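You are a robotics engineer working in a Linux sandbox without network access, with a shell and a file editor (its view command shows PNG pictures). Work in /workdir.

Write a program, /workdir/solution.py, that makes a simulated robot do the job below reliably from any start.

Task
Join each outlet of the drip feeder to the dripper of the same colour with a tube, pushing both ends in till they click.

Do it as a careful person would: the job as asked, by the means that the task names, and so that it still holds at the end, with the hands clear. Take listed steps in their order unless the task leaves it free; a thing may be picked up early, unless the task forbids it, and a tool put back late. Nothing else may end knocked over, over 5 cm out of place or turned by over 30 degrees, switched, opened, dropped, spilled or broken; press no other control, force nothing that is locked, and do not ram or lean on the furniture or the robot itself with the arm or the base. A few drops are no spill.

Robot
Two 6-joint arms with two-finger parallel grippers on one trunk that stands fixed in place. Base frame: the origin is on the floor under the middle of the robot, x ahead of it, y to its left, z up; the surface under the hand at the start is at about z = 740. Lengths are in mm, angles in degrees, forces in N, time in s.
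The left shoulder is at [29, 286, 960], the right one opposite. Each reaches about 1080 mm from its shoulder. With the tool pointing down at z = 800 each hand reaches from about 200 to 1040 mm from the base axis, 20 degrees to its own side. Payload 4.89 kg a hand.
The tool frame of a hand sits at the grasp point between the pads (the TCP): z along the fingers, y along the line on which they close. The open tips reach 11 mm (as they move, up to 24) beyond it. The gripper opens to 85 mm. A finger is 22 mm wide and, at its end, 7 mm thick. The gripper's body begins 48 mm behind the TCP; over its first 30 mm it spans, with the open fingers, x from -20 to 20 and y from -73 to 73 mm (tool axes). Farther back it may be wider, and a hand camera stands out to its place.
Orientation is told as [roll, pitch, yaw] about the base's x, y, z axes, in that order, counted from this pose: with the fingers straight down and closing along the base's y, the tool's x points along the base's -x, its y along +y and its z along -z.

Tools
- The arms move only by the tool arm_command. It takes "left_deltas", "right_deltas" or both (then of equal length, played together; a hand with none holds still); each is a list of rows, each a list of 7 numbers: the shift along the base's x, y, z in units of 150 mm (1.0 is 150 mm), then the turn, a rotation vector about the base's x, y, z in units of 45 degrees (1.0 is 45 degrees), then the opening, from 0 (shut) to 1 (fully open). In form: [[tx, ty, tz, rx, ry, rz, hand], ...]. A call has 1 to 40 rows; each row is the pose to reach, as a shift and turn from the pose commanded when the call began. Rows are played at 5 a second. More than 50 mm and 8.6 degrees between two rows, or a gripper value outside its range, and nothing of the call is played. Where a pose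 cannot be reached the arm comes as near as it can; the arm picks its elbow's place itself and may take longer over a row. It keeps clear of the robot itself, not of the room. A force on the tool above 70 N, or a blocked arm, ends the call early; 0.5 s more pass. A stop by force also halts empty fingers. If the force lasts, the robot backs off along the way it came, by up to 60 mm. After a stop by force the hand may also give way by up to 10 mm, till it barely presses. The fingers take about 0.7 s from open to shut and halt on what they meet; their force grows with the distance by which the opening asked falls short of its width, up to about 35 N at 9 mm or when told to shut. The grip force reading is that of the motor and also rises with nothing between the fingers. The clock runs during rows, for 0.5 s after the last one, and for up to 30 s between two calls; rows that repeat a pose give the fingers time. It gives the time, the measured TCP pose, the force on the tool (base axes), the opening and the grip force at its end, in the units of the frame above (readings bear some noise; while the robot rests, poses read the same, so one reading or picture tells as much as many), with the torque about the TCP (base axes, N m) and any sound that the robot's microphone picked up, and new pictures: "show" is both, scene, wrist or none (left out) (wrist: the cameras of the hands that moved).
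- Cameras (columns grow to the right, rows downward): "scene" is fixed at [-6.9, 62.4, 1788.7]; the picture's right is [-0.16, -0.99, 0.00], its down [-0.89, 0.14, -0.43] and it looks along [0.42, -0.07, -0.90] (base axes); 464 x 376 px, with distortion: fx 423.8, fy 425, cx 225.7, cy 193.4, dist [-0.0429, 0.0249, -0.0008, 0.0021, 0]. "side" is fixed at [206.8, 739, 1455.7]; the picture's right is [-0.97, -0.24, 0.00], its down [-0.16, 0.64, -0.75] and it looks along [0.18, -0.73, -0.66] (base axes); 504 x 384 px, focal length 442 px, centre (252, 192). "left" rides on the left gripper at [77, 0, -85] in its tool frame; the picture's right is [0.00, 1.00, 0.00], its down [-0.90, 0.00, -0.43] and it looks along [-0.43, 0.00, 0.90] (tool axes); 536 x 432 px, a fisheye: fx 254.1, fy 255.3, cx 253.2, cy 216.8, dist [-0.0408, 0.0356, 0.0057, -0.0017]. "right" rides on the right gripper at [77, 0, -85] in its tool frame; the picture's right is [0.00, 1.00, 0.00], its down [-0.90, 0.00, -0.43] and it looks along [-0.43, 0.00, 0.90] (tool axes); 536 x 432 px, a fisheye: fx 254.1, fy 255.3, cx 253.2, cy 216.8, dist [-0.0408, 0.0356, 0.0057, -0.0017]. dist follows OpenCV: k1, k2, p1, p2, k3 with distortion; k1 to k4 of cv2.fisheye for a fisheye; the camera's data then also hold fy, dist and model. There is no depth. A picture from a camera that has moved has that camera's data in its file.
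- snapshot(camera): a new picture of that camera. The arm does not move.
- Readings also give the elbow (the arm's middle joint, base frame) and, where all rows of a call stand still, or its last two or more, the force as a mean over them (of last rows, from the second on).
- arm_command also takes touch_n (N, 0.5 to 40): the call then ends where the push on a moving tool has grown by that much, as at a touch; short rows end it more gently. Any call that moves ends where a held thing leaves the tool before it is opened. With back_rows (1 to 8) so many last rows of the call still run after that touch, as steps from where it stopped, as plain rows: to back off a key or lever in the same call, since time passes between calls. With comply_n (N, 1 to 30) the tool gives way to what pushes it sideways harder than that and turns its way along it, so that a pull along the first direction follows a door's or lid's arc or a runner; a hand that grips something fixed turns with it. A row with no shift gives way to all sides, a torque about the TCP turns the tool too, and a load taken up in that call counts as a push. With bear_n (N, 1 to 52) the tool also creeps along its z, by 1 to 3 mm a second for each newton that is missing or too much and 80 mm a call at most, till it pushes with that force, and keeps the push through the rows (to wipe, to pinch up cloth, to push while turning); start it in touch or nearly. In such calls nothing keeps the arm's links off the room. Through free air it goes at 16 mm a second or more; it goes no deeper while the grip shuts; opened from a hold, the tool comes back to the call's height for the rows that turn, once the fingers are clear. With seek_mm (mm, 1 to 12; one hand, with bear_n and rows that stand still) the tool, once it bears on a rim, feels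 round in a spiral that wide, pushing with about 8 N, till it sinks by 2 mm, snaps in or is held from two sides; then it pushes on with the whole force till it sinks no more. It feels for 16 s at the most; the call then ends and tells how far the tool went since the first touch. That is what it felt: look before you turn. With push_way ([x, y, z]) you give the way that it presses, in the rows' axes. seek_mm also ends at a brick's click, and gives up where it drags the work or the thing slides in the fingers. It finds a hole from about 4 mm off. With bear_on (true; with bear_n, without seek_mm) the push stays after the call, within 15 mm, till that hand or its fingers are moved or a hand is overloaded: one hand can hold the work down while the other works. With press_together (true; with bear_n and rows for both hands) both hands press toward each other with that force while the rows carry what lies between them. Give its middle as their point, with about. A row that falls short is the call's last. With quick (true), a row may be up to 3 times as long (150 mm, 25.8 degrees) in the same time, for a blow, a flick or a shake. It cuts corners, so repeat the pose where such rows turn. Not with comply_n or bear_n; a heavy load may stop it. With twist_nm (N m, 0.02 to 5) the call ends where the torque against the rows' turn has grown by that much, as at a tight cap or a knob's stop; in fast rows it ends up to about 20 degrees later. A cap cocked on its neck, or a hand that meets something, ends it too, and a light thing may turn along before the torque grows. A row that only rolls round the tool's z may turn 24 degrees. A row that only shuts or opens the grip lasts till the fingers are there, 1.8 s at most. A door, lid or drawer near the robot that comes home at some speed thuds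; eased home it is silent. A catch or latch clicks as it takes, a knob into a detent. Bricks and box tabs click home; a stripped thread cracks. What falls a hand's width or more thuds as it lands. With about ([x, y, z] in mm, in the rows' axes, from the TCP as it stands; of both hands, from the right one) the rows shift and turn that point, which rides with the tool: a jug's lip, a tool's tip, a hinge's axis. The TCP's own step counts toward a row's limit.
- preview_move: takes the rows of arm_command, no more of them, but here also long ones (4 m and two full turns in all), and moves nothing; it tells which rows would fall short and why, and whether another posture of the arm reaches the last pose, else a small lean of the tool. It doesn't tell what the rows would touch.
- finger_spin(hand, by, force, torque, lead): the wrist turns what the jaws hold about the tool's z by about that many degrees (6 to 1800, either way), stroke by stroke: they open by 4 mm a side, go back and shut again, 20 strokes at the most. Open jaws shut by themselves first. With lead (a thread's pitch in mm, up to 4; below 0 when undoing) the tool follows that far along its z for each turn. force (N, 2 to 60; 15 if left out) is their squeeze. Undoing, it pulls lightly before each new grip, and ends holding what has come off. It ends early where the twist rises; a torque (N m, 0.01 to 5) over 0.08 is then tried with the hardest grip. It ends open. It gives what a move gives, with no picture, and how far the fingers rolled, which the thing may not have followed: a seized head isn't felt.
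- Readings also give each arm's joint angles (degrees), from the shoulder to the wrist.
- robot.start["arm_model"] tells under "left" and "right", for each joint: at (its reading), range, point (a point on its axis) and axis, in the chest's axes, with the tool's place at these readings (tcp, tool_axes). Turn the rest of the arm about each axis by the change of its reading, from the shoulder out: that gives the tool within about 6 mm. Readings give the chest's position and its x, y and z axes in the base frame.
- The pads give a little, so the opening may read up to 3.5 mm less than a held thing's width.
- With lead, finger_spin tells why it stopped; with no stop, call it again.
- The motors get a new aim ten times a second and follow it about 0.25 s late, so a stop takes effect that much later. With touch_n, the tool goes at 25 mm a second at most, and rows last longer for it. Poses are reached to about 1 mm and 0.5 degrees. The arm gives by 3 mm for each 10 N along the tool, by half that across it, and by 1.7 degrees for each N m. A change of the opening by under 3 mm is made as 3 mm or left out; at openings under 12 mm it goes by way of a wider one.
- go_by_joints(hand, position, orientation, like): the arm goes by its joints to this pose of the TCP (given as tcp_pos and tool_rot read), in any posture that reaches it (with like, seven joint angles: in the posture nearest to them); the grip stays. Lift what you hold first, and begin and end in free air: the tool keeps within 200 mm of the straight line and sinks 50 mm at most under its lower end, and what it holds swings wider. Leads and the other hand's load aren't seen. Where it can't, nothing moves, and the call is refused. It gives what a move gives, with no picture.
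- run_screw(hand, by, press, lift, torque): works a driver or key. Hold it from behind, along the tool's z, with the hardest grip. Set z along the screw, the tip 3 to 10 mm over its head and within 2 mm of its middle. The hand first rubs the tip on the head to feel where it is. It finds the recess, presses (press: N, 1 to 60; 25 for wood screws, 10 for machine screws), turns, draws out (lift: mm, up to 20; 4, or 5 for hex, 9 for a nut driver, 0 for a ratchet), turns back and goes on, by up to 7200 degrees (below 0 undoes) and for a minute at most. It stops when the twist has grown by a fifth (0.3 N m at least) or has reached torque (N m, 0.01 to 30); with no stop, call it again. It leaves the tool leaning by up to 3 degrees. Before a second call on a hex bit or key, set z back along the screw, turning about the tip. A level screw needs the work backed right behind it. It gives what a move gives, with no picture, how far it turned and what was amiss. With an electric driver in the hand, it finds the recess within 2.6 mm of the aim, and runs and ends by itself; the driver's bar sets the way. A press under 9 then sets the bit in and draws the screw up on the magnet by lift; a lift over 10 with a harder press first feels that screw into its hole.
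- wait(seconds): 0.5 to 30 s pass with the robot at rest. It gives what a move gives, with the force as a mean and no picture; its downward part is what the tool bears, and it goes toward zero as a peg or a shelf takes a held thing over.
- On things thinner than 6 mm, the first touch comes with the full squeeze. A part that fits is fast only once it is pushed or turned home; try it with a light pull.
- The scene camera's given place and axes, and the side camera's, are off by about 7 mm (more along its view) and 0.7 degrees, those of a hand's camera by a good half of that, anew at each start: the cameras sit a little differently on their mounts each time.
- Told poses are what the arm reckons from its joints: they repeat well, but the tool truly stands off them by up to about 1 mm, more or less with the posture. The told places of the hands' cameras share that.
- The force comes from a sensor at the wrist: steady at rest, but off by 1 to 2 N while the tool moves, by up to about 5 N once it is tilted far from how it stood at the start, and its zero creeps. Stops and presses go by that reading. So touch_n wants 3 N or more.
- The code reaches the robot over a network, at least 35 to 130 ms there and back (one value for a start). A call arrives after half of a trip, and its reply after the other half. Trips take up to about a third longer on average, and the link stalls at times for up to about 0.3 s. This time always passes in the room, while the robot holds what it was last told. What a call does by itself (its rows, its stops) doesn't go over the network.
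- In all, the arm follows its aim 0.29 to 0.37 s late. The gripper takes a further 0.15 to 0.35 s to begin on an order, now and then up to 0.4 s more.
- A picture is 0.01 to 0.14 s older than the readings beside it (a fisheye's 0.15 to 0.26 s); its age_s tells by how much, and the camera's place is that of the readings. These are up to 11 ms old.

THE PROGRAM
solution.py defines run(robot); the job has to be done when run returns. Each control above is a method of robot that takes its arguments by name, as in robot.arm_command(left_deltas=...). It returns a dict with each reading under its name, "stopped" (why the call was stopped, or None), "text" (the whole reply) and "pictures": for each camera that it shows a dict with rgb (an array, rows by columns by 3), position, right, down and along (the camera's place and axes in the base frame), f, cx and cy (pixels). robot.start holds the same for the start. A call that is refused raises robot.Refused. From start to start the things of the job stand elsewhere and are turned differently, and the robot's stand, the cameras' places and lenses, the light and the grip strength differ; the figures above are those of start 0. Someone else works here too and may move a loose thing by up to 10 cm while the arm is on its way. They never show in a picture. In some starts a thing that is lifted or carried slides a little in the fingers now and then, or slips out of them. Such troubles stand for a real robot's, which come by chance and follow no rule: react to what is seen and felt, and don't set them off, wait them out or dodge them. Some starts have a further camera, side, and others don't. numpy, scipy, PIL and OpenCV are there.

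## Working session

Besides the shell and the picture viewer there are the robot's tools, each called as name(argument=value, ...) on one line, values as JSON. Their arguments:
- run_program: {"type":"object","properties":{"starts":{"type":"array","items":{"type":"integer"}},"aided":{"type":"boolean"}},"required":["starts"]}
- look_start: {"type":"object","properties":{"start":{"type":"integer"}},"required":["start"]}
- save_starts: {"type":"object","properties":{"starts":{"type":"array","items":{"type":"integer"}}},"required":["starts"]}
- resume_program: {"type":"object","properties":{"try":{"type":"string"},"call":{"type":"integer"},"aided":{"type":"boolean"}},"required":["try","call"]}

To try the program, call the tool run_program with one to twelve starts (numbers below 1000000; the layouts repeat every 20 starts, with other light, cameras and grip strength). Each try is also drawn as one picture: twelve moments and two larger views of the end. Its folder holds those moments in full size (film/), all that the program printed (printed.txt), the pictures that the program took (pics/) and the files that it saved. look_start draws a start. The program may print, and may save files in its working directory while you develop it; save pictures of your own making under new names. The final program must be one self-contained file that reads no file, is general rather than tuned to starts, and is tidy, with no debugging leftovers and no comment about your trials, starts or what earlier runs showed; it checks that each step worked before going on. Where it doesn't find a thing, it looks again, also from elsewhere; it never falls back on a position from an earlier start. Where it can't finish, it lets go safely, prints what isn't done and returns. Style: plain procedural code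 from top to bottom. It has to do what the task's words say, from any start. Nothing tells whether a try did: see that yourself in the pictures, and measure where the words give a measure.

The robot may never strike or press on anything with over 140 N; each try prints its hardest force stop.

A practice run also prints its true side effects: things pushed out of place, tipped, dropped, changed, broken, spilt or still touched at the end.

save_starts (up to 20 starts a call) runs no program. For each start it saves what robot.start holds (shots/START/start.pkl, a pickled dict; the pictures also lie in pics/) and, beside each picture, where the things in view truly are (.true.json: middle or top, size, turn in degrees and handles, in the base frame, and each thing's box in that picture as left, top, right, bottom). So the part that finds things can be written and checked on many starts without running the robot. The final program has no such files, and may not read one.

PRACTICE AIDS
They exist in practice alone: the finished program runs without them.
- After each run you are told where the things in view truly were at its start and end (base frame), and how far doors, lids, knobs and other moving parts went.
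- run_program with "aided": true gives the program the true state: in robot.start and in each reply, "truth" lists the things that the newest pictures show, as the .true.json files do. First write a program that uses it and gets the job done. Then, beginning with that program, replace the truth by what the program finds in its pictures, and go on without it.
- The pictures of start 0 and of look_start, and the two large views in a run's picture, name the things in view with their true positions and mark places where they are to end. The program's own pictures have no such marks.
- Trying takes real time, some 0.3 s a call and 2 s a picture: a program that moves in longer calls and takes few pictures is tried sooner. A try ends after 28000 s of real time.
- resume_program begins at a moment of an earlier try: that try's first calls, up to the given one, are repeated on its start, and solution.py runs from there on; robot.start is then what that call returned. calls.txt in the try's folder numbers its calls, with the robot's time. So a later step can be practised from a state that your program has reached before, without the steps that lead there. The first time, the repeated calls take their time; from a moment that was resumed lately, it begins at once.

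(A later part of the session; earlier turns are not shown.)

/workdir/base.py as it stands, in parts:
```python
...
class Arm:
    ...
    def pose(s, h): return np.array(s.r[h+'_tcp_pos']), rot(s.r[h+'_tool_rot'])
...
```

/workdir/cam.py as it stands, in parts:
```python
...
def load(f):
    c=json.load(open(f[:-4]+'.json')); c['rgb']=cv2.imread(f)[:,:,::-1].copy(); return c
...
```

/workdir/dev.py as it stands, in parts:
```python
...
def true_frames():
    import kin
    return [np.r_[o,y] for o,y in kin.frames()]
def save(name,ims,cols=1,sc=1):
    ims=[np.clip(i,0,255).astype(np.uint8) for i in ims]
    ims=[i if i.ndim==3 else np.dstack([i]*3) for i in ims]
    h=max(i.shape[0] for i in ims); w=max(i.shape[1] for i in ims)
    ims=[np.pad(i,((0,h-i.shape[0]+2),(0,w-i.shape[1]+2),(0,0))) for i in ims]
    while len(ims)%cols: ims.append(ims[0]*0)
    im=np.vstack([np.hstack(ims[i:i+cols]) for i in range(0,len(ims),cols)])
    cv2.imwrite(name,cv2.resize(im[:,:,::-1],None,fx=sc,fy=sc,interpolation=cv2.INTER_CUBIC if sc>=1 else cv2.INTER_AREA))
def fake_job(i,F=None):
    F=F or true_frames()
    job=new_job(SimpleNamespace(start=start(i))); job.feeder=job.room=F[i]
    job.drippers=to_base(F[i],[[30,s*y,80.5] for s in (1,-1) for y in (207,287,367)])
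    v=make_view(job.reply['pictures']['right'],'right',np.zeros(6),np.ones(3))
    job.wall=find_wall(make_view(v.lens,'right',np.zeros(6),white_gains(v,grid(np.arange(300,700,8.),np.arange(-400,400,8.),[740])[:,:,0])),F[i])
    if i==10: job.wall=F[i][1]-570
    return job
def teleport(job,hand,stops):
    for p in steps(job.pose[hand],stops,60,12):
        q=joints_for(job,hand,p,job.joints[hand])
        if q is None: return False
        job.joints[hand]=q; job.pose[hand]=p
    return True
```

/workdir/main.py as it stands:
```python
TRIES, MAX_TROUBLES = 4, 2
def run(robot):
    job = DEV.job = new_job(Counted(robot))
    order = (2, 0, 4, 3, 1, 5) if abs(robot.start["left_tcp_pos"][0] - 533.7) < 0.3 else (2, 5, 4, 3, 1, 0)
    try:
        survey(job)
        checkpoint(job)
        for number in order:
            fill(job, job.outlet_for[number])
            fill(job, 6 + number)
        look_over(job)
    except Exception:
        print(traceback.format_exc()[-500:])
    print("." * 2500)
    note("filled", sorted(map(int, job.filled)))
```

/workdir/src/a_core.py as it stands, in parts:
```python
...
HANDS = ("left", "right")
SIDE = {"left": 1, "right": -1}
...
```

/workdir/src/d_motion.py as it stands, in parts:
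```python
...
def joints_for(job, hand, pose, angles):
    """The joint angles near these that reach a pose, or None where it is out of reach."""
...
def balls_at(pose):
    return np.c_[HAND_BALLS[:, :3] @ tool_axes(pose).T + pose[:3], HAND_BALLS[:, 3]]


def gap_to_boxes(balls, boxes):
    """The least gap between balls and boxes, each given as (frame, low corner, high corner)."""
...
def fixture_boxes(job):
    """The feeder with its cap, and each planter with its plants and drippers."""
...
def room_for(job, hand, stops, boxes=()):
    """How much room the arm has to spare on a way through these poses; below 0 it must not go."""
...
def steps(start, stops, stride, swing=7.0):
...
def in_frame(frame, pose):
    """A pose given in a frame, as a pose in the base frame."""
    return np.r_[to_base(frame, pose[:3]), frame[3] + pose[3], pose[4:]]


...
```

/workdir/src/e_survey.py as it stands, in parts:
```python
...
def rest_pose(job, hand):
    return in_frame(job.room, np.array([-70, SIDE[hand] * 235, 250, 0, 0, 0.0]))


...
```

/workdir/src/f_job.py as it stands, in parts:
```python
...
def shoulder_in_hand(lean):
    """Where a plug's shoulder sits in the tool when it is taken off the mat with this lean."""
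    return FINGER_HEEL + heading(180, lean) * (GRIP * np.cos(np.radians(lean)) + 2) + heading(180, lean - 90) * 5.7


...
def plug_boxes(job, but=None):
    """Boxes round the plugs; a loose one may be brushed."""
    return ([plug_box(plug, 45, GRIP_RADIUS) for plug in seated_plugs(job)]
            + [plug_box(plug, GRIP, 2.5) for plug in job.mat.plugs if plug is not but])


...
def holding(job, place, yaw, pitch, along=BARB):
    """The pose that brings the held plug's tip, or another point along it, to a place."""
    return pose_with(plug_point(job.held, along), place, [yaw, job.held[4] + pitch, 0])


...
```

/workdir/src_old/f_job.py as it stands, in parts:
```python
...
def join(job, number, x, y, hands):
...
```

```bash
cd /workdir; cat > show.py <<'EOF'
import sys,re,cv2,glob,numpy as np
# compact log
def compact(run,t0=0):
    out=[];push=[]
    for l in open(f'runs/{run}/printed.txt'):
        l=l.rstrip()
        if l.startswith('....') or ' survey ' in l or 'drippers [[' in l: continue
        m=re.match(r'\s*(\d+) +(.*)',l)
        if m and int(m[1])<t0: continue
        b=m[2] if m else l
        p=re.match(r'push (\S+) (\S+) depth (\S+) load (\S+) .* (True|False)',b)
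        if p:
            key=f'({float(p[1]):g},{float(p[2]):g})'
            if not push or push[-1][0]!=key: push.append([key])
            push[-1].append(f'{p[3]}/{float(p[4]):.0f}'+('!' if p[5]=='True' else '')); continue
        if push: out.append('     push '+' '.join(' '.join(x) for x in push)); push=[]
        b=re.sub(r'\s+',' ',b).replace('[ ','[').replace('-0. ','0 ').replace('. ',' ').replace(', ',' ')
        if m and (re.match(r'(fit|near|down|grip|in hand|socket|hold|checkpoint)',b)) and out: out[-1]+=' | '+b
        else: out.append((m[1]+' ' if m else '')+b)
    return out
def maps(fs,name='v/a.png',cols=2):
    ims=[]
    for f in fs:
        im=cv2.imread(f)[:250,40:680].copy(); cv2.putText(im,f[5:],(2,12),0,.45,(0,0,255)); ims.append(im)
    while len(ims)%cols: ims.append(ims[0]*0)
    cv2.imwrite(name,np.vstack([np.hstack(ims[i:i+cols]) for i in range(0,len(ims),cols)]))
if __name__=='__main__':
    print('\n'.join(compact(sys.argv[1],int(sys.argv[2]) if len(sys.argv)>2 else 0)))
EOF
python3 show.py 015_start0 60 | cut -c1-330; echo; python3 show.py 015_start2 150 | cut -c1-330; ls runs/015_start*/map*
```

```text
69 over 6 tubes sure 0.94 []
69 pick [-57.4 99.6 6.5 88.5 0.0] left 15 -10 90.0 | fit [-58.6 99.5 7.4 88.5 -4.3] match 0.90 | near [-58.0 100.7 6.5 88.7 -2.2] match 0.90 | down [0.4 0.4 0 -0.1 0.2 0.1] [-0.4 0 1 ] | grip 12.9 held [-12 0 26.5 180 15.2] y 0.7
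88 outlet 3 50 55 | in hand [0 -0.8 0.5 0 2.1] tip 0.9 match 0.86 | socket [0 0.8 0.2] clarity 0.25 drift 0.8 | hold [-5 -9.2 41.3] [75 0 125.] -15 15
     push (0,0) 2.9/3 5.6/4 6.7/8 8.5/14 12.6/11! | checkpoint call 76
120 over 5 tubes sure 1.00 [[-103.0 78.2 6.5 81.0 0.0]]
120 pick [-103.0 78.2 6.5 81.0 0.0] left 32 0 82.5 | fit [-102.2 78.1 7.4 75.2 -4.2] match 0.87 | near [-101.8 79.2 6.8 75.8 -5.4] match 0.86 | down [0 0.4 0 0 -0.2 -0.1] [-1.8 -1 1.1] | grip 12.9 held [-9.3 0 29.8 180 31.8] y -0.1
136 dripper 2 yaw 70 room 10 height 54 | in hand [0 -0.8 0.4 0 0.2] tip 0.4 match 0.91 | socket [0.8 1.1 0 ] clarity 0.64 drift 0.8
     push (0,0) 1.4/4 3.8/6 6.2/10 7.7/17 12.1/12! | checkpoint call 104
162 over 5 tubes sure 1.00 []
162 pick [-145.9 100.4 6.5 88.5 0.0] left 15 0 90.0 | fit [-146.2 100.2 7.7 88.9 -1.7] match 0.91 | near [-146.0 101.3 6.5 89.0 -2.1] match 0.91 | down [-0.1 -0.2 0.1 -0.1 -0.3 -0.1] [-0.4 0.1 0.2] | grip 13.3 held [-13.2 0 24.8 180 14.7] y -0.1
177 outlet 4 50 55 | in hand [0 -0.5 0.1 0 -1.3] tip -0.2 match 0.82 | socket [0 0.6 0.2] clarity 0.23 drift 0.5 | hold [-5.7 -9.6 40.2] [75 40 125.] -15 15
     push (0,0) 2.6/2 4.6/6 7.1/6 9.0/13 13.3/11! | checkpoint call 137
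208 over 4 tubes sure 1.00 [[-198.1 167.8 6.5 88.5 0.0]]
208 pick [-198.1 167.8 6.5 88.5 0.0] left 32 0 90.0 | fit [-197.2 167.5 8.1 87.3 -1.9] match 0.86 | near [-197.3 167.7 7.3 87.6 -3.8] match 0.91 | down [-0.8 -0.5 1 0.1 0.1 0.3] [-2 -0.2 1.1] | grip 12.9 held [-9.5 0 31.1 180 32.1] y -1.1
226 dripper 0 yaw 70 room 11 height 110 | in hand [0 -0.5 0.1 0 -2 ] tip -0.3 match 0.67 | socket [1 0.1 0 ] clarity 0.70 drift 0.5
     push (0,0) 2.6/3 5.4/4 6.9/11 11.1/8! | checkpoint call 164
250 over 4 tubes sure 1.00 []
250 pick [-57.4 -185.5 6.5 88.5 0.0] right 15 0 90.0 | fit [-58.5 -185.9 7.7 88.7 -2.1] match 0.85 | near [-58.6 -185.7 6.8 89.0 -3.0] match 0.92 | down [0.2 0.1 1.1 0 0.3 -0.3] [0.9 0 0.1] | grip 12.9 held [-12.5 0 25.2 180 15.3] y 0.3
266 outlet 0 50 55 | in hand [0 -1.1 -0.6 0 -0.4] tip -0.7 match 0.87 | socket [0 1.2 0.2] clarity 0.66 drift 1.1 | hold [-5.3 10.9 41.4] [75 -42 125.] -15 15
     push (0,0) 2.2/5 4.8/7 5.7/12 7.2/20 11.3/17! | checkpoint call 197
298 over 3 tubes sure 1.00 [[-148.2 -45.1 6.5 88.5 0.0]]
298 pick [-148.2 -45.1 6.5 88.5 0.0] right 32 0 90.0 | fit [-148.5 -43.7 6.3 89.6 -2.1] match 0.87 | near [-148.6 -43.4 6.0 89.9 -3.1] match 0.91 | down [-0.3 0 0.5 0.1 -0.1 -0.1] [2.3 0.6 -0.6] | grip 12.9 held [-9.4 0 30.4 180 31.9] y -0.4
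315 dripper 4 yaw 100 room 10 height 110 | in hand [0 -0.6 1.6 0 -1.8] tip 1.2 match 0.80 | socket [-1.2 0.6 0 ] clarity 1.16 drift 0.6
     push (0,0) 2.2/2 4.1/6 6.3/7 7.9/13 12.1/11! | checkpoint call 225
342 over 3 tubes sure 1.00 []
342 pick [-153.5 -186.0 6.5 88.5 0.0] right 15 0 90.0 | fit [-154.9 -185.3 6.9 92.0 -1.0] match 0.84 | near [-155.0 -185.1 6.5 91.9 -1.0] match 0.92 | down [-0.2 0.1 0.3 0.1 -0.3 0.1] [1.1 0 -0.9] | grip 12.9 held [-12.9 0 24.7 180 14.7] y -0.2
357 outlet 1 50 55 | in hand [0 -0.6 0 0 1.1] tip 0.3 match 0.78 | socket [0 0.6 0.4] clarity 0.35 drift 0.6 | hold [-5.7 10.3 42.2] [75 -40 125.] -15 15
     push (0,0) 2.0/2 4.8/3 6.2/8 10.3/8! | checkpoint call 257
389 over 2 tubes sure 1.00 [[-279.7 -70.3 6.5 133.5 0.0]]
389 pick [-279.7 -70.3 6.5 133.5 0.0] right 32 0 135.0 | fit [-286.1 -60.8 -22.8 133.4 -27.7] match 0.82 | near [-285.4 -62.3 -20.7 133.5 -27.6] match 0.85 | down [0.1 0 0.4 0.2 0.1 0 ] [0.6 -0.7 -0.3] | grip 0.0 held [-8.1 0 47.5 180 32.1] y -0.1
Trying again: the fingers missed a plug | checkpoint call 274
416 over 2 tubes sure 1.00 [[-278.3 -71.9 6.5 133.5 0.0]]
416 pick [-278.3 -71.9 6.5 133.5 0.0] right 32 0 135.0 | fit [-285.2 -62.3 -21.0 133.9 -28.5] match 0.81 | near [-285.6 -62.3 -20.8 134.3 -27.2] match 0.87 | down [0.4 -0.5 0.2 0 -0.3 0.2] [0.1 -1.5 0.2] | grip 0.0 held [-8.2 0 47 180 31.7] y -0.9
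Trying again: the fingers missed a plug | checkpoint call 290
442 over 2 tubes sure 1.00 [[-279.7 -70.3 6.5 133.5 0.0]]
442 pick [-279.7 -70.3 6.5 133.5 0.0] right 32 0 135.0 | fit [-285.9 -61.4 -21.9 133.2 -27.6] match 0.83 | near [-285.8 -61.9 -21.1 133.9 -27.0] match 0.87 | down [0.3 -0.7 -0.6 0 0 0.2] [0.2 -0.3 0.5] | grip 0.0 held [-8.8 0 47 180 32 ] y -0.4
Trying again: the fingers missed a plug
ring handling of the above exception another exception occurred:

Traceback (most recent call last):
 File "solution.py" line 1223 in run
 fill(job 6 + number)
 ~~~~^^^^^^^^^^^^^^^^^
 File "solution.py" line 1143 in fill
 dev_trouble()
 ~~~~~~~~~~~^^
 File "solution.py" line 1185 in dev_trouble
 if DEV.troubles > MAX_TROUBLES: raise SystemError("too many troubles")
 ^^^^^^^^^^^^^^^^^^^^^^^^^^^^^^^^^^^^^^
SystemError: too many troubles

456 filled [0 1 3 4 6 8 10]

151 checkpoint call 101
157 over 5 tubes sure 1.00 []
157 pick [-146.1 100.4 6.5 92.0 0.0] left 15 0 90.0 | fit [-146.1 100.2 8.2 89.2 -1.1] match 0.89 | near [-145.9 101.2 7.1 89.0 -1.8] match 0.91 | down [-0.1 0.2 -0.1 0.1 0.3 -0.2] [-0.2 0.2 0.7] | grip 12.7 held [-12.6 0 24.6 180 15.2] y -0.2
173 outlet 2 50 55 | in hand [0 -0.5 -0.3 0 -0.4] tip -0.3 match 0.81 | socket [0 0.6 0.1] clarity 0.21 drift 0.5 | hold [-4.1 -6.5 40.4] [75 -40 125.] -15 15
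     push (0,0) 2.1/2 3.8/5 6.7/8 8.3/14 12.5/11! | checkpoint call 134
204 over 4 tubes sure 1.00 [[-174.8 100.5 6.5 77.0 0.0]]
209 pick [-174.8 100.5 6.5 77.0 0.0] right 32 0 75.0 | fit [-174.8 101.2 7.0 79.5 -4.5] match 0.90 | near [-174.0 103.5 5.3 80.2 -1.6] match 0.90 | down [0.3 0.4 -0.3 0.1 0 0 ] [-1.3 -0.2 0.6] | grip 12.7 held [-9 0 30.2 180 32 ] y 0.2
222 dripper 5 yaw 85 room 11 height 55 | in hand [0 0.9 0.3 0 -1.6] tip -0.0 match 0.87 | socket [-0.5 0.3 0 ] clarity 0.56 drift -0.9
     push (0,0) 2.2/3 4.5/4 6.9/5 8.5/11 12.4/6! | checkpoint call 163
249 over 4 tubes sure 1.00 []
249 pick [-58.0 -184.7 6.5 92.0 0.0] right 15 0 90.0 | fit [-58.1 -185.4 7.0 89.2 -0.3] match 0.84 | near [-58.3 -185.7 6.6 88.5 -3.5] match 0.90 | down [-0.2 0.5 0 -0.1 0 -0.1] [-1.5 0.2 0.6] | grip 13.1 held [-12.7 0 24.4 180 15 ] y -0.1
265 outlet 0 50 55 | in hand [0 0.3 -0.7 0 -1.7] tip -1.0 match 0.82 | socket [0 0.2 0.1] clarity 0.58 drift -0.3 | hold [-7.3 15.7 40.4] [70 -40 125.] -10 25
     push (0,0) 1.1/2 4.6/4 5.9/10 9.0/12 11.1/13! | checkpoint call 197
297 over 3 tubes sure 1.00 [[-144.0 -45.1 6.5 92.0 0.0]]
297 pick [-144.0 -45.1 6.5 92.0 0.0] right 32 0 90.0 | fit [-143.4 -43.1 5.3 89.9 0.2] match 0.89 | near [-143.8 -43.6 5.5 89.7 -2.9] match 0.90 | down [0.3 -0.1 0.6 0.2 0.4 -0.1] [-1 -0.7 1.3] | grip 12.7 held [-9.2 0 30.7 180 32.4] y 0.3
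313 dripper 4 yaw 100 room 11 height 110 | in hand [0 1 0.8 0 -2.3] tip 0.3 match 0.89 | socket [-0.6 -0.1 0 ] clarity 0.78 drift -1.0
     push (0,0) 2.0/2 3.6/6 6.1/8 7.5/15 8.4/18 10.2/21 10.6/28 10.9/36
Trying again: a plug did not go into its socket | checkpoint call 234
353 over 3 tubes sure 1.00 [[-75.4 -98.4 6.5 -50.5 0.0]]
353 pick [-75.4 -98.4 6.5 -50.5 0.0] right 32 0 -52.5 | fit [-74.8 -98.3 8.0 -48.0 -1.2] match 0.89 | near [-74.8 -98.3 8.0 -48.0 -1.2] match 0.00 | near only [-74.8 -98.3 8.0 -48.0 -1.2] match 0.00
Trying again: a plug was not between the fingers | checkpoint call 248
371 over 3 tubes sure 1.00 [[-83.1 -113.0 6.5 -88.0 0.0]]
371 pick [-83.1 -113.0 6.5 -88.0 0.0] right 32 0 -90.0 | fit [-82.0 -112.0 7.5 -83.3 -0.8] match 0.85 | near [-80.2 -113.4 5.2 -78.8 -3.0] match 0.83 | down [0.7 0.2 -0.2 0.2 0 -0.4] [-0.2 0.2 0.7] | grip 12.7 held [-9.6 0 30 180 32 ] y -0.6
386 dripper 4 yaw -20 room 15 height 110 | in hand [0 0.1 -1.2 0 -1.9] tip -1.6 match 0.90 | socket [-0.2 0.3 0 ] clarity 1.16 drift -0.1
     push (0,0) 2.9/4 4.1/6 6.6/9 8.0/15 11.9/12! | checkpoint call 275
410 over 3 tubes sure 1.00 []
Trying again: there was no room to take a tube
ve exception another exception occurred:

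Traceback (most recent call last):
 File "solution.py" line 1222 in run
 fill(job job.outlet_for[number])
 ~~~~^^^^^^^^^^^^^^^^^^^^^^^^^^^^^
 File "solution.py" line 1143 in fill
 dev_trouble()
 ~~~~~~~~~~~^^
 File "solution.py" line 1185 in dev_trouble
 if DEV.troubles > MAX_TROUBLES: raise SystemError("too many troubles")
 ^^^^^^^^^^^^^^^^^^^^^^^^^^^^^^^^^^^^^^
SystemError: too many troubles

414 filled [0 2 3 8 10 11]
runs/015_start0/map_0068.png
runs/015_start0/map_0120.png
runs/015_start0/map_0162.png
runs/015_start0/map_0208.png
runs/015_start0/map_0249.png
runs/015_start0/map_0298.png
runs/015_start0/map_0342.png
runs/015_start0/map_0389.png
runs/015_start0/map_0416.png
runs/015_start0/map_0441.png
runs/015_start2/map_0063.png
runs/015_start2/map_0115.png
runs/015_start2/map_0156.png
runs/015_start2/map_0204.png
runs/015_start2/map_0249.png
runs/015_start2/map_0296.png
runs/015_start2/map_0352.png
runs/015_start2/map_0370.png
runs/015_start2/map_0410.png
```

```bash
cd /workdir && python3 -c "
from show import *
maps(['runs/015_start0/map_%04d.png'%t for t in (120,208,298,342,389)]+['runs/015_start2/map_%04d.png'%t for t in (204,296,352,370,410)])"; grep -E "^ *(32|33)[0-9] +push" runs/015_start2/printed.txt
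```

```text
  323   push 0.0 0.0 depth 2.0 load 2.3 [-0.9  0.1] False
  324   push 0.0 0.0 depth 3.6 load 6.3 [0.2 0.2] False
  326   push 0.0 0.0 depth 6.1 load 7.9 [0.1 0.5] False
  327   push 0.0 0.0 depth 7.5 load 14.6 [0.  1.8] False
  328   push 0.0 0.0 depth 8.4 load 18.5 [-0.7  2.6] False
  329   push 0.0 0.0 depth 10.2 load 20.8 [ 0.3 -0.9] False
  330   push 0.0 0.0 depth 10.6 load 28.0 [-0.2  0.4] False
  331   push 0.0 0.0 depth 10.9 load 35.6 [-0.9  2.2] False
```

View /workdir/v/a.png

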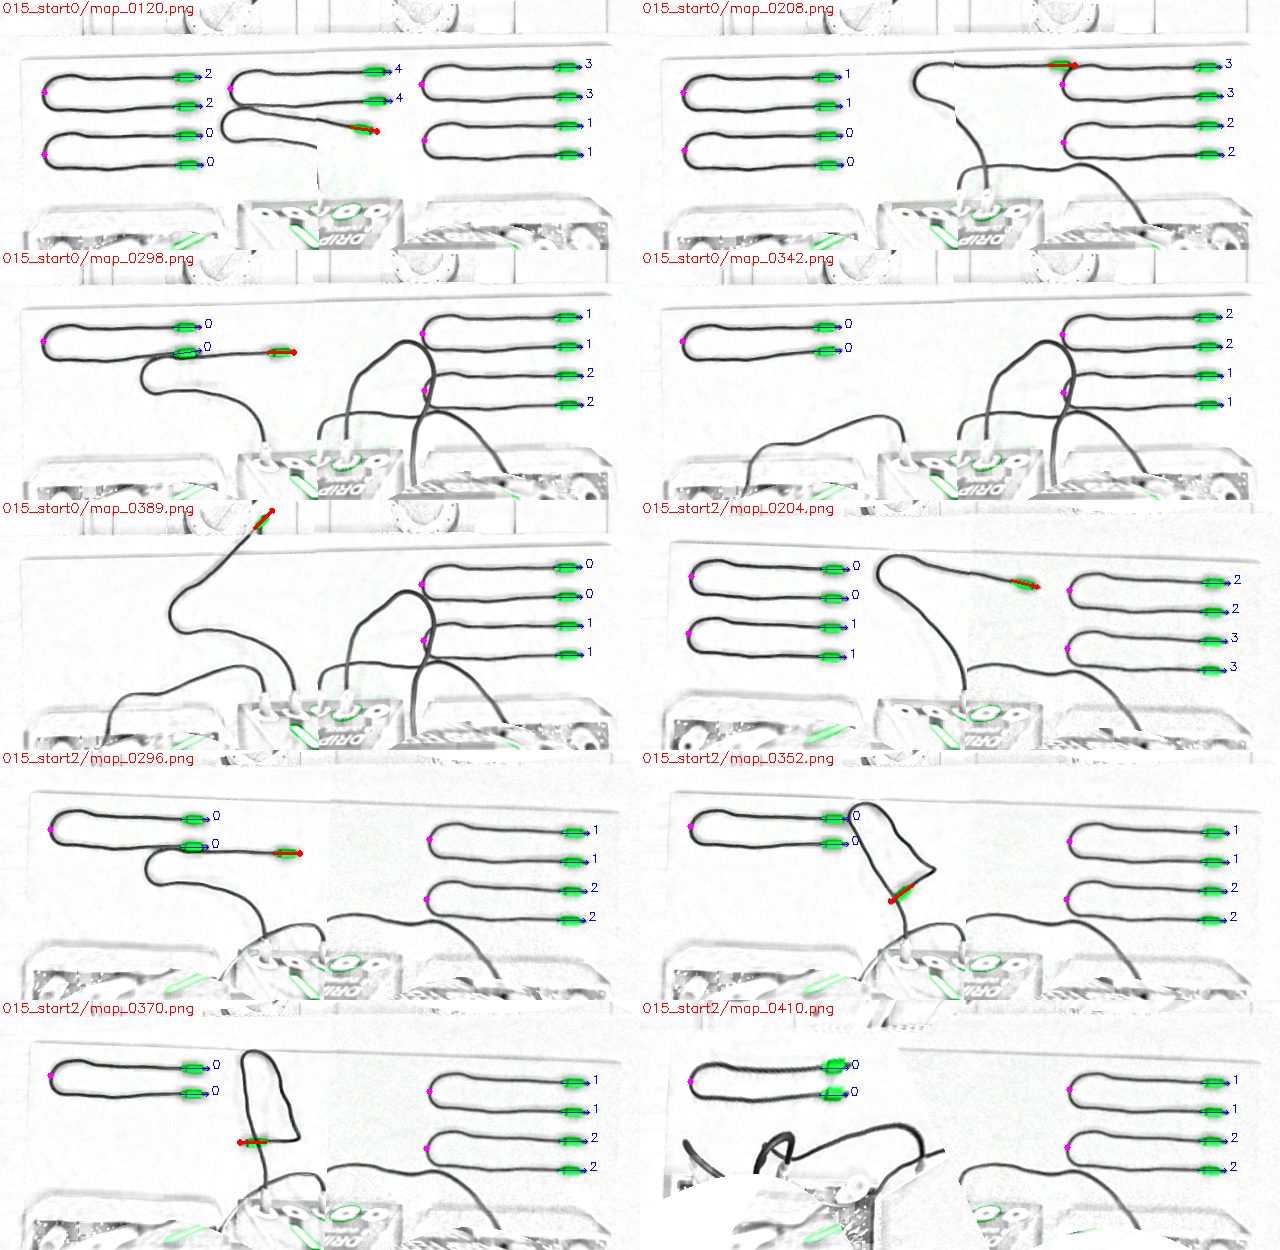

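```bash
cd /workdir && python3 - <<'EOF'
from w2 import *
import re
def near(run,t,cam):
    ts=[float(t) for t in re.findall(r'([\d.]+) s snapshot',open(f'runs/{run}/calls.txt').read())]
    fs=[f for f in sorted(glob.glob(f'runs/{run}/pics/*.png')) if '/000_' not in f]
    return min([(abs(a-t),f) for a,f in zip(ts,fs) if cam in f])[1]
fs=[near('015_start2',320,'right'),near('015_start2',394,'right'),near('015_start2',410,'scene'),near('015_start0',388,'scene')]
print(fs)
save('v/a.png',[cv2.imread(f)[:,:,::-1] for f in fs],2,1.15)
for n in (248,275):
    j=SimpleNamespace(**pickle.load(open(f'runs/015_start2/state_{n}.pkl','rb'))[1])
    print(j.pose['right'].round(),j.joints['right'],j.reply['text'][:300])
print(j.model['right']['range'])
EOF
sed -n 272,284p runs/015_start2/calls.txt
```

```text
['runs/015_start2/pics/246_right.png', 'runs/015_start2/pics/298_right.png', 'runs/015_start2/pics/314_scene.png', 'runs/015_start0/pics/299_scene.png']
[ 547. -401.  998.   -2.    0.    0.] [-14.    0.4 111.3 112.   89.6 -12.1] t: 368.4
left_tcp_pos: [563.2, 68.4, 998.8]
left_tool_rot: [0.3, -0.1, -2.0]
left_force: [0.1, 0.6, -0.1]
left_moment: [-0.09, 0.02, -0.02]
left_width: 20.7
left_gripper_force: 0.0
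left_joint angles: [22.5, 17.5, 0.0, 91.0, 108.5, 90.3, 20.4]
left_elbow: [174.9, 365.0, 1365.0]
right_tcp_pos: [547.2,
[ 711. -479.  878.  -20.  -63.    0.] [-17.8  79.9   4.   20.8  87.8   1. ] t: 407.4
left_tcp_pos: [563.2, 68.3, 998.8]
left_tool_rot: [0.3, -0.1, -2.0]
left_force: [-0.3, 0.0, 0.0]
left_moment: [0.0, -0.03, -0.01]
left_width: 20.7
left_gripper_force: 0.1
left_joint angles: [22.5, 17.5, 0.0, 91.0, 108.5, 90.3, 20.4]
left_elbow: [174.9, 365.0, 1365.0]
right_tcp_pos: [710.7, 
[[-170.0, 170.0], [-95.0, 112.0], [0.0, 0.0], [2.0, 164.0], [-66.0, 273.0], [-170.0, 170.0], [-175.0, 175.0]]
272 403.7 s arm_command
273 404.8 s arm_command
274 406.1 s arm_command
275 407.4 s arm_command
276 408.3 s arm_command
277 409.4 s wait
278 409.4 s snapshot
279 410.5 s wait
280 410.6 s snapshot
281 413.1 s snapshot
282 414.0 s arm_command
```

View /workdir/v/a.png

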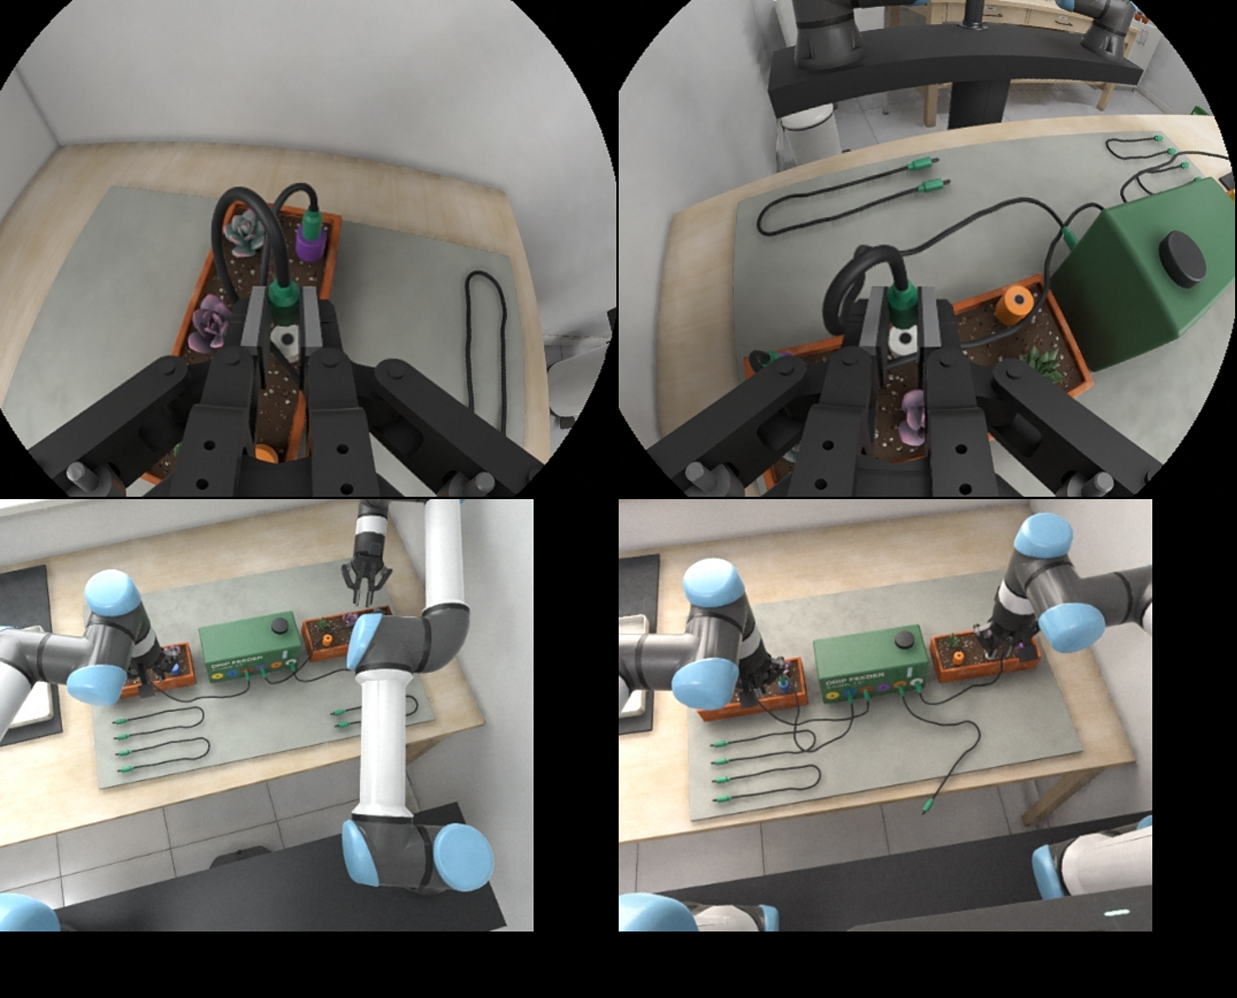

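```bash
cd /workdir && cat > x2.py <<'EOF'
from dev import *
import dev,copy
F=true_frames()
yaws=list(range(-165,196,15))
print('        ',' '.join('%4d'%y for y in yaws))
for num in range(6):
  for i in (2,13,0,3,16,6):
    job=fake_job(i,F); job.mat=SimpleNamespace(plugs=[],tubes=[]); job.filled=set(range(12))-{6+num}
    for h in HANDS: teleport(job,h,[rest_pose(job,h)])
    hand=HANDS[num//3]; job.held=np.r_[shoulder_in_hand(32),180,32]
    d=job.drippers[num]; boxes=plug_boxes(job)
    p0=in_frame(job.feeder,np.array([-150,SIDE[hand]*100,120,90,7,0.])); teleport(job,hand,[p0])
    out=[]
    for yaw in yaws:
        end=holding(job,d-10*Z,yaw,-90)
        way=[holding(job,d+110*Z-110*X,yaw,-70),holding(job,d+(110 if num%3<2 else 55)*Z,yaw,-90),end]
        g=gap_to_boxes(balls_at(end),fixture_boxes(job)+boxes)
        if g<2: out.append('   .'); continue
        r=room_for(job,hand,way,boxes)
        if r<-99: out.append('   u'); continue
        q=job.joints[hand]; el=999
        for p in steps(job.pose[hand],way,60,12): q=joints_for(job,hand,p,q); el=min(el,q[2])
        out.append('%3d%s'%(r,'e' if el<25 else ' '))
    print(num,'L%-5d'%i,' '.join(out))
EOF
python3 x2.py
```

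```text
         -165 -150 -135 -120 -105  -90  -75  -60  -45  -30  -15    0   15   30   45   60   75   90  105  120  135  150  165  180  195
0 L2      18     .    .    .    .    .    .    .    .    .    u    u    u  11e    .   9     .    .    .   2    2     u    u    u    u
0 L13     18    7     .    .    .    .    .    .    .    .    u    u  15   13    3     .    .    .    .   9     .  10     u    u    u
0 L0      18    4     .    .    .    .    .    .    .    .   3   16   14   12     .   4     .    .    .   7     .  12     u    u    u
0 L3      18    2     .    .    .    .    .    .    .    .   5   16   14   12     .   6     .    .    .   5     .  14     u    u    u
0 L16     18    3     .    .    .    .    .    .    .    .   4   16   14   12     .   5     .    .    .   6     .    u    u    u    u
0 L6      16     .    .    .    .    .    .    .    .    .  10   15   13    8     .   6     .    .   2     .   5   18   18     u    u
1 L2      18   11     .   9     .    .    .    u    u    u    u    u    u  11     .   9     .    .    .   2    2   16     u    u    u
1 L13     18   17    3     .    .    .    .   9     .  10   14e  16   15   13    3     .    .    .    .   9     .  10     u    u    u
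1 L0      18   15     .   4     .    .    .   7     .  12   14   16   14   12     .   4     .    .    .   7     .  12   18     u    u
1 L3      18   13     .   6     .    .    .   5     .  12   14   16   14   12     .   6     .    .    .   5     .    u    u    u    u
1 L16     18   14     .   5     .    .    .   6     .  12   14   16   14   12     .   5     .    .    .   6     .  13     u    u    u
1 L6      18    8     .   6     .    .   2     .   5   13   15   15   13    8     .   6     .    .   2     .   5   18   18     u    u
2 L2      18   11     .   9     .    .    .   2    2e    u    u    u  14   12   11   10   10   10   12   15   18   18     u    u    u
2 L13     18   17    3     .    .    .    .   9     .  10   14   16   15   13   11   10   10   10   11   13   17   18   18     u    u
2 L0      18   15     .   4     .    .    .   7     .  12   14   16   14   12   11   10   10   10   11   14   17   18   18     u    u
2 L3      18   13     .   6     .    .    .   5     .  12   14   16   14   12   11   10   10   10   12   14     u    u    u    u    u
2 L16     18   14     .   5     .    .    .   6     .  12   14   16   14   12   11   10   10   10   12   14     u    u    u    u    u
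2 L6        u   8     .   6     .    .   2     .   5   13   15   15   13   12   10   10   10   11   12   15   18   18   18   18     u
3 L2      18   11     .   9     .    .    .   2    2   13   14   16    2     .    .    .    .    .    .    .    .   5     u    u    u
3 L13     18   17    3     .    .    .    .   9     .  10   14   16e   8e    .    .    .    .    .    .    .    .    .  18     u    u
3 L0      18   15     .   1     .    .    . -20     .  12   14   16    5     .    .    .    .    .    .    .    .    .  18     u    u
3 L3        u    u    .   6     .    .    .   5     .  12   14   16    4     .    .    .    .    .    .    .    .   3   18     u    u
3 L16       u    u    .   5     .    .    .   6     .  12   14   16    5     .    .    .    .    .    .    .    .   2   18     u    u
3 L6        u   8     .   6     .    .   2     .   5   13   15   15     .    .    .    .    .    .    .    .    .  10   18   18     u
4 L2      18   11     .  -7     .    .    . -59  -33    4   14   16   14   11     .   9     .    .    .   2    2   16     u    u    u
4 L13     18   17    3     .    .    .    . -32     .  10   14   16e  15   13    3     .    .    .    .   9     .  10     u    u    u
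4 L0      18    0     . -48     .    .    . -89     . -23   14   16   14   12     .   4     .    .    .   7     .  12   18     u    u
4 L3        u    u    .   6     .    .    .  -8     .  12   14   16   14   12     .   6     .    .    .   5     .  14     u    u    u
4 L16       u    u    .   5     .    .    . -31     .  12   14   16   14   12     .   5     .    .    .   6     .  13     u    u    u
4 L6      18    8     .  -8     .    . -60     . -22   13   15   15   13    8     .   6     .    .   2     .   5   18   18     u    u
5 L2      18   16  -25  -72     u    u    u    u    u -65  -19   16   14   11     .   9     .    .    .   2    2     u    u    u    u
5 L13     18   14  -17  -54  -87     u    u    u -75  -37   10   16   15   13    3     .    .    .    .   9     .  10     u    u    u
5 L0     -31  -34  -66     u    u    u    u    u    u -93  -46    5   14   12     .   4     .    .    .   7     .  12     u    u    u
5 L3        u    u  17    0  -43  -70  -80  -73  -51  -16   14   16   14   12     .   6     .    .    .   5     .    u    u    u    u
5 L16       u  18   18  -25  -68  -95     u -97  -74  -39    4   16   14   12     .   5     .    .    .   6     .    u    u    u    u
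5 L6     -38  -38  -16  -57  -93     u    u    u -90  -52   -5   15   13    8     .   6     .    .   2     .   5   18     u    u    u
```

```bash
cd /workdir && ls && cat build.sh && wc -l src/*.py main.py && cat src/a_core.py
```

```text
base.py
build.sh
cam.py
crop.py
dev.py
ed.py
kin.py
lint.py
main.py
mm.py
mont.py
pics
runs
shots
show.py
solution.py
src
src_old
start0
t1.py
t2.py
t3.py
t4.py
t5.py
t6.py
t7.py
t8.py
tr.py
u1.py
u10.py
u2.py
u3.py
u4.py
u5.py
u6.py
u7.py
u8.py
u9.py
v
w1.py
w2.py
w3.py
w4.py
w5.py
x1.py
x2.py
#!/bin/sh
cd /workdir && cat src/[a-z]_*.py main.py > solution.py && python3 -c "import ast;ast.parse(open('solution.py').read())" && wc -l solution.py
  140 src/a_core.py
  161 src/b_fixtures.py
  140 src/c_tubes.py
  197 src/d_motion.py
   97 src/e_survey.py
  415 src/f_job.py
   63 src/z_dev.py
   15 main.py
 1228 total
"""Join each outlet of the drip feeder to the dripper of the same colour with a tube.

Lengths are in mm and angles in degrees. A pose is (x, y, z, yaw, tilt, roll): the fingers
point `tilt` ahead of straight down, toward `yaw`. A frame is (x, y, z, yaw). The feeder's frame
has its origin at the foot of the front face, x into the feeder and y to the left.
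"""
from itertools import islice, product
from types import SimpleNamespace

import cv2
import numpy as np
from numpy.lib.stride_tricks import sliding_window_view
from scipy.optimize import least_squares, linear_sum_assignment
from scipy.spatial.transform import Rotation

X, Y, Z = np.eye(3)
HANDS = ("left", "right")
SIDE = {"left": 1, "right": -1}
OTHER = {"left": "right", "right": "left"}

TABLE = 745.0
FEEDER_SIZE = np.array([100.0, 250.0, 120.0])
OUTLETS = np.array([[0.0, y, 42.0] for y in range(-100, 101, 40)])
OUTLET_RADII = (4.0, 15.0)
DRIPPER_RADII = (4.0, 11.0)
DRIPPER_HEIGHT = 81.3
# A plug is measured from its shoulder: the barb lies ahead of it, the grip and collar behind.
BARB, GRIP, COLLAR = 12.0, 22.0, 6.0
GRIP_RADIUS, COLLAR_RADIUS = 6.5, 3.75


# ---------------------------------------------------------------- geometry

def turn(axis, degrees):
    return cv2.Rodrigues(np.radians(degrees) * np.asarray(axis, float))[0]


def rotation_vector(matrix):
    return Rotation.from_matrix(matrix).as_rotvec()


def unit(v):
    return v / (np.linalg.norm(v, axis=-1, keepdims=True) + 1e-12)


def distance(a, b):
    return np.linalg.norm(np.asarray(a) - np.asarray(b), axis=-1)


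def wrapped(degrees):
    return (degrees + 180) % 360 - 180


def heading(yaw, pitch=0.0):
    return turn(Z, yaw) @ turn(Y, -pitch) @ X


def to_base(frame, points):
    return np.asarray(points, float) @ turn(Z, frame[3]).T + frame[:3]


def to_frame(frame, points):
    return (np.asarray(points, float) - frame[:3]) @ turn(Z, frame[3])


def tool_axes(pose):
    return turn(Z, pose[3]) @ turn(X, pose[5]) @ turn(Y, 180 - pose[4])


def pose_with(tool_point, place, angles):
    """The pose with these angles that brings a point of the tool to this place."""
    pose = np.r_[place, angles].astype(float)
    pose[:3] -= tool_axes(pose) @ tool_point
    return pose


def shifted(pose, shift):
    return pose + np.r_[shift, 0, 0, 0]


def grid(*ranges):
    return np.stack(np.meshgrid(*ranges, indexing="ij"), -1)


# ---------------------------------------------------------------- cameras

def make_view(picture, hand, offset, gains):
    """A hand camera's picture, white-balanced and with its mounting offset taken out."""
    axes = np.array([picture["right"], picture["down"], picture["along"]], float)
    view = SimpleNamespace(hand=hand, lens=picture, told=(np.array(picture["position"], float), axes))
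    view.rgb = (picture["rgb"] * gains).astype(np.float32)
    return mounted(view, offset)


def mounted(view, offset):
    place, axes = view.told
    view.place = place + offset[:3] @ axes
    view.axes = turn(offset[3:], 1.0).T @ axes
    return view


def lens_curve(lens, angle):
    return angle * np.polyval([*lens["dist"][3::-1], 1.0], angle * angle)


def project(view, points):
    lens = view.lens
    q = (np.asarray(points, float) - view.place) @ view.axes.T
    off_axis = np.hypot(q[..., 0], q[..., 1]) + 1e-9
    scale = lens_curve(lens, np.arctan2(off_axis, q[..., 2])) / off_axis
    return q[..., :2] * scale[..., None] * [lens["f"], lens["fy"]] + [lens["cx"], lens["cy"]]


def rays(view, pixels):
    lens = view.lens
    xy = (np.asarray(pixels, float) - [lens["cx"], lens["cy"]]) / [lens["f"], lens["fy"]]
    table = np.linspace(0, 1.5, 300)
    angle = np.interp(np.linalg.norm(xy, axis=-1), lens_curve(lens, table), table)[..., None]
    return np.concatenate([unit(xy) * np.sin(angle), np.cos(angle)], -1) @ view.axes


def at_height(view, pixels, z):
    way = rays(view, pixels)
    return view.place + way * (z - view.place[2]) / np.minimum(way[..., 2:], -1e-3)


def in_sight(view, points):
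    """Which points show in the part of the picture that the hand's own fingers leave free."""
    q = unit((np.asarray(points, float) - view.place) @ view.axes.T)
    pixels = project(view, points)
    inside = np.all((pixels > 2) & (pixels < np.array(view.rgb.shape[1::-1]) - 3), -1)
    return inside & (q[..., 2] > 0.55) & (q[..., 1] < 0.06 + 0.8 * q[..., 0] ** 2)


def sample(view, image, points):
    """What an image of this view holds at a grid of points in space."""
    pixels = project(view, points).astype(np.float32)
    return cv2.remap(image, pixels, None, cv2.INTER_LINEAR)
```

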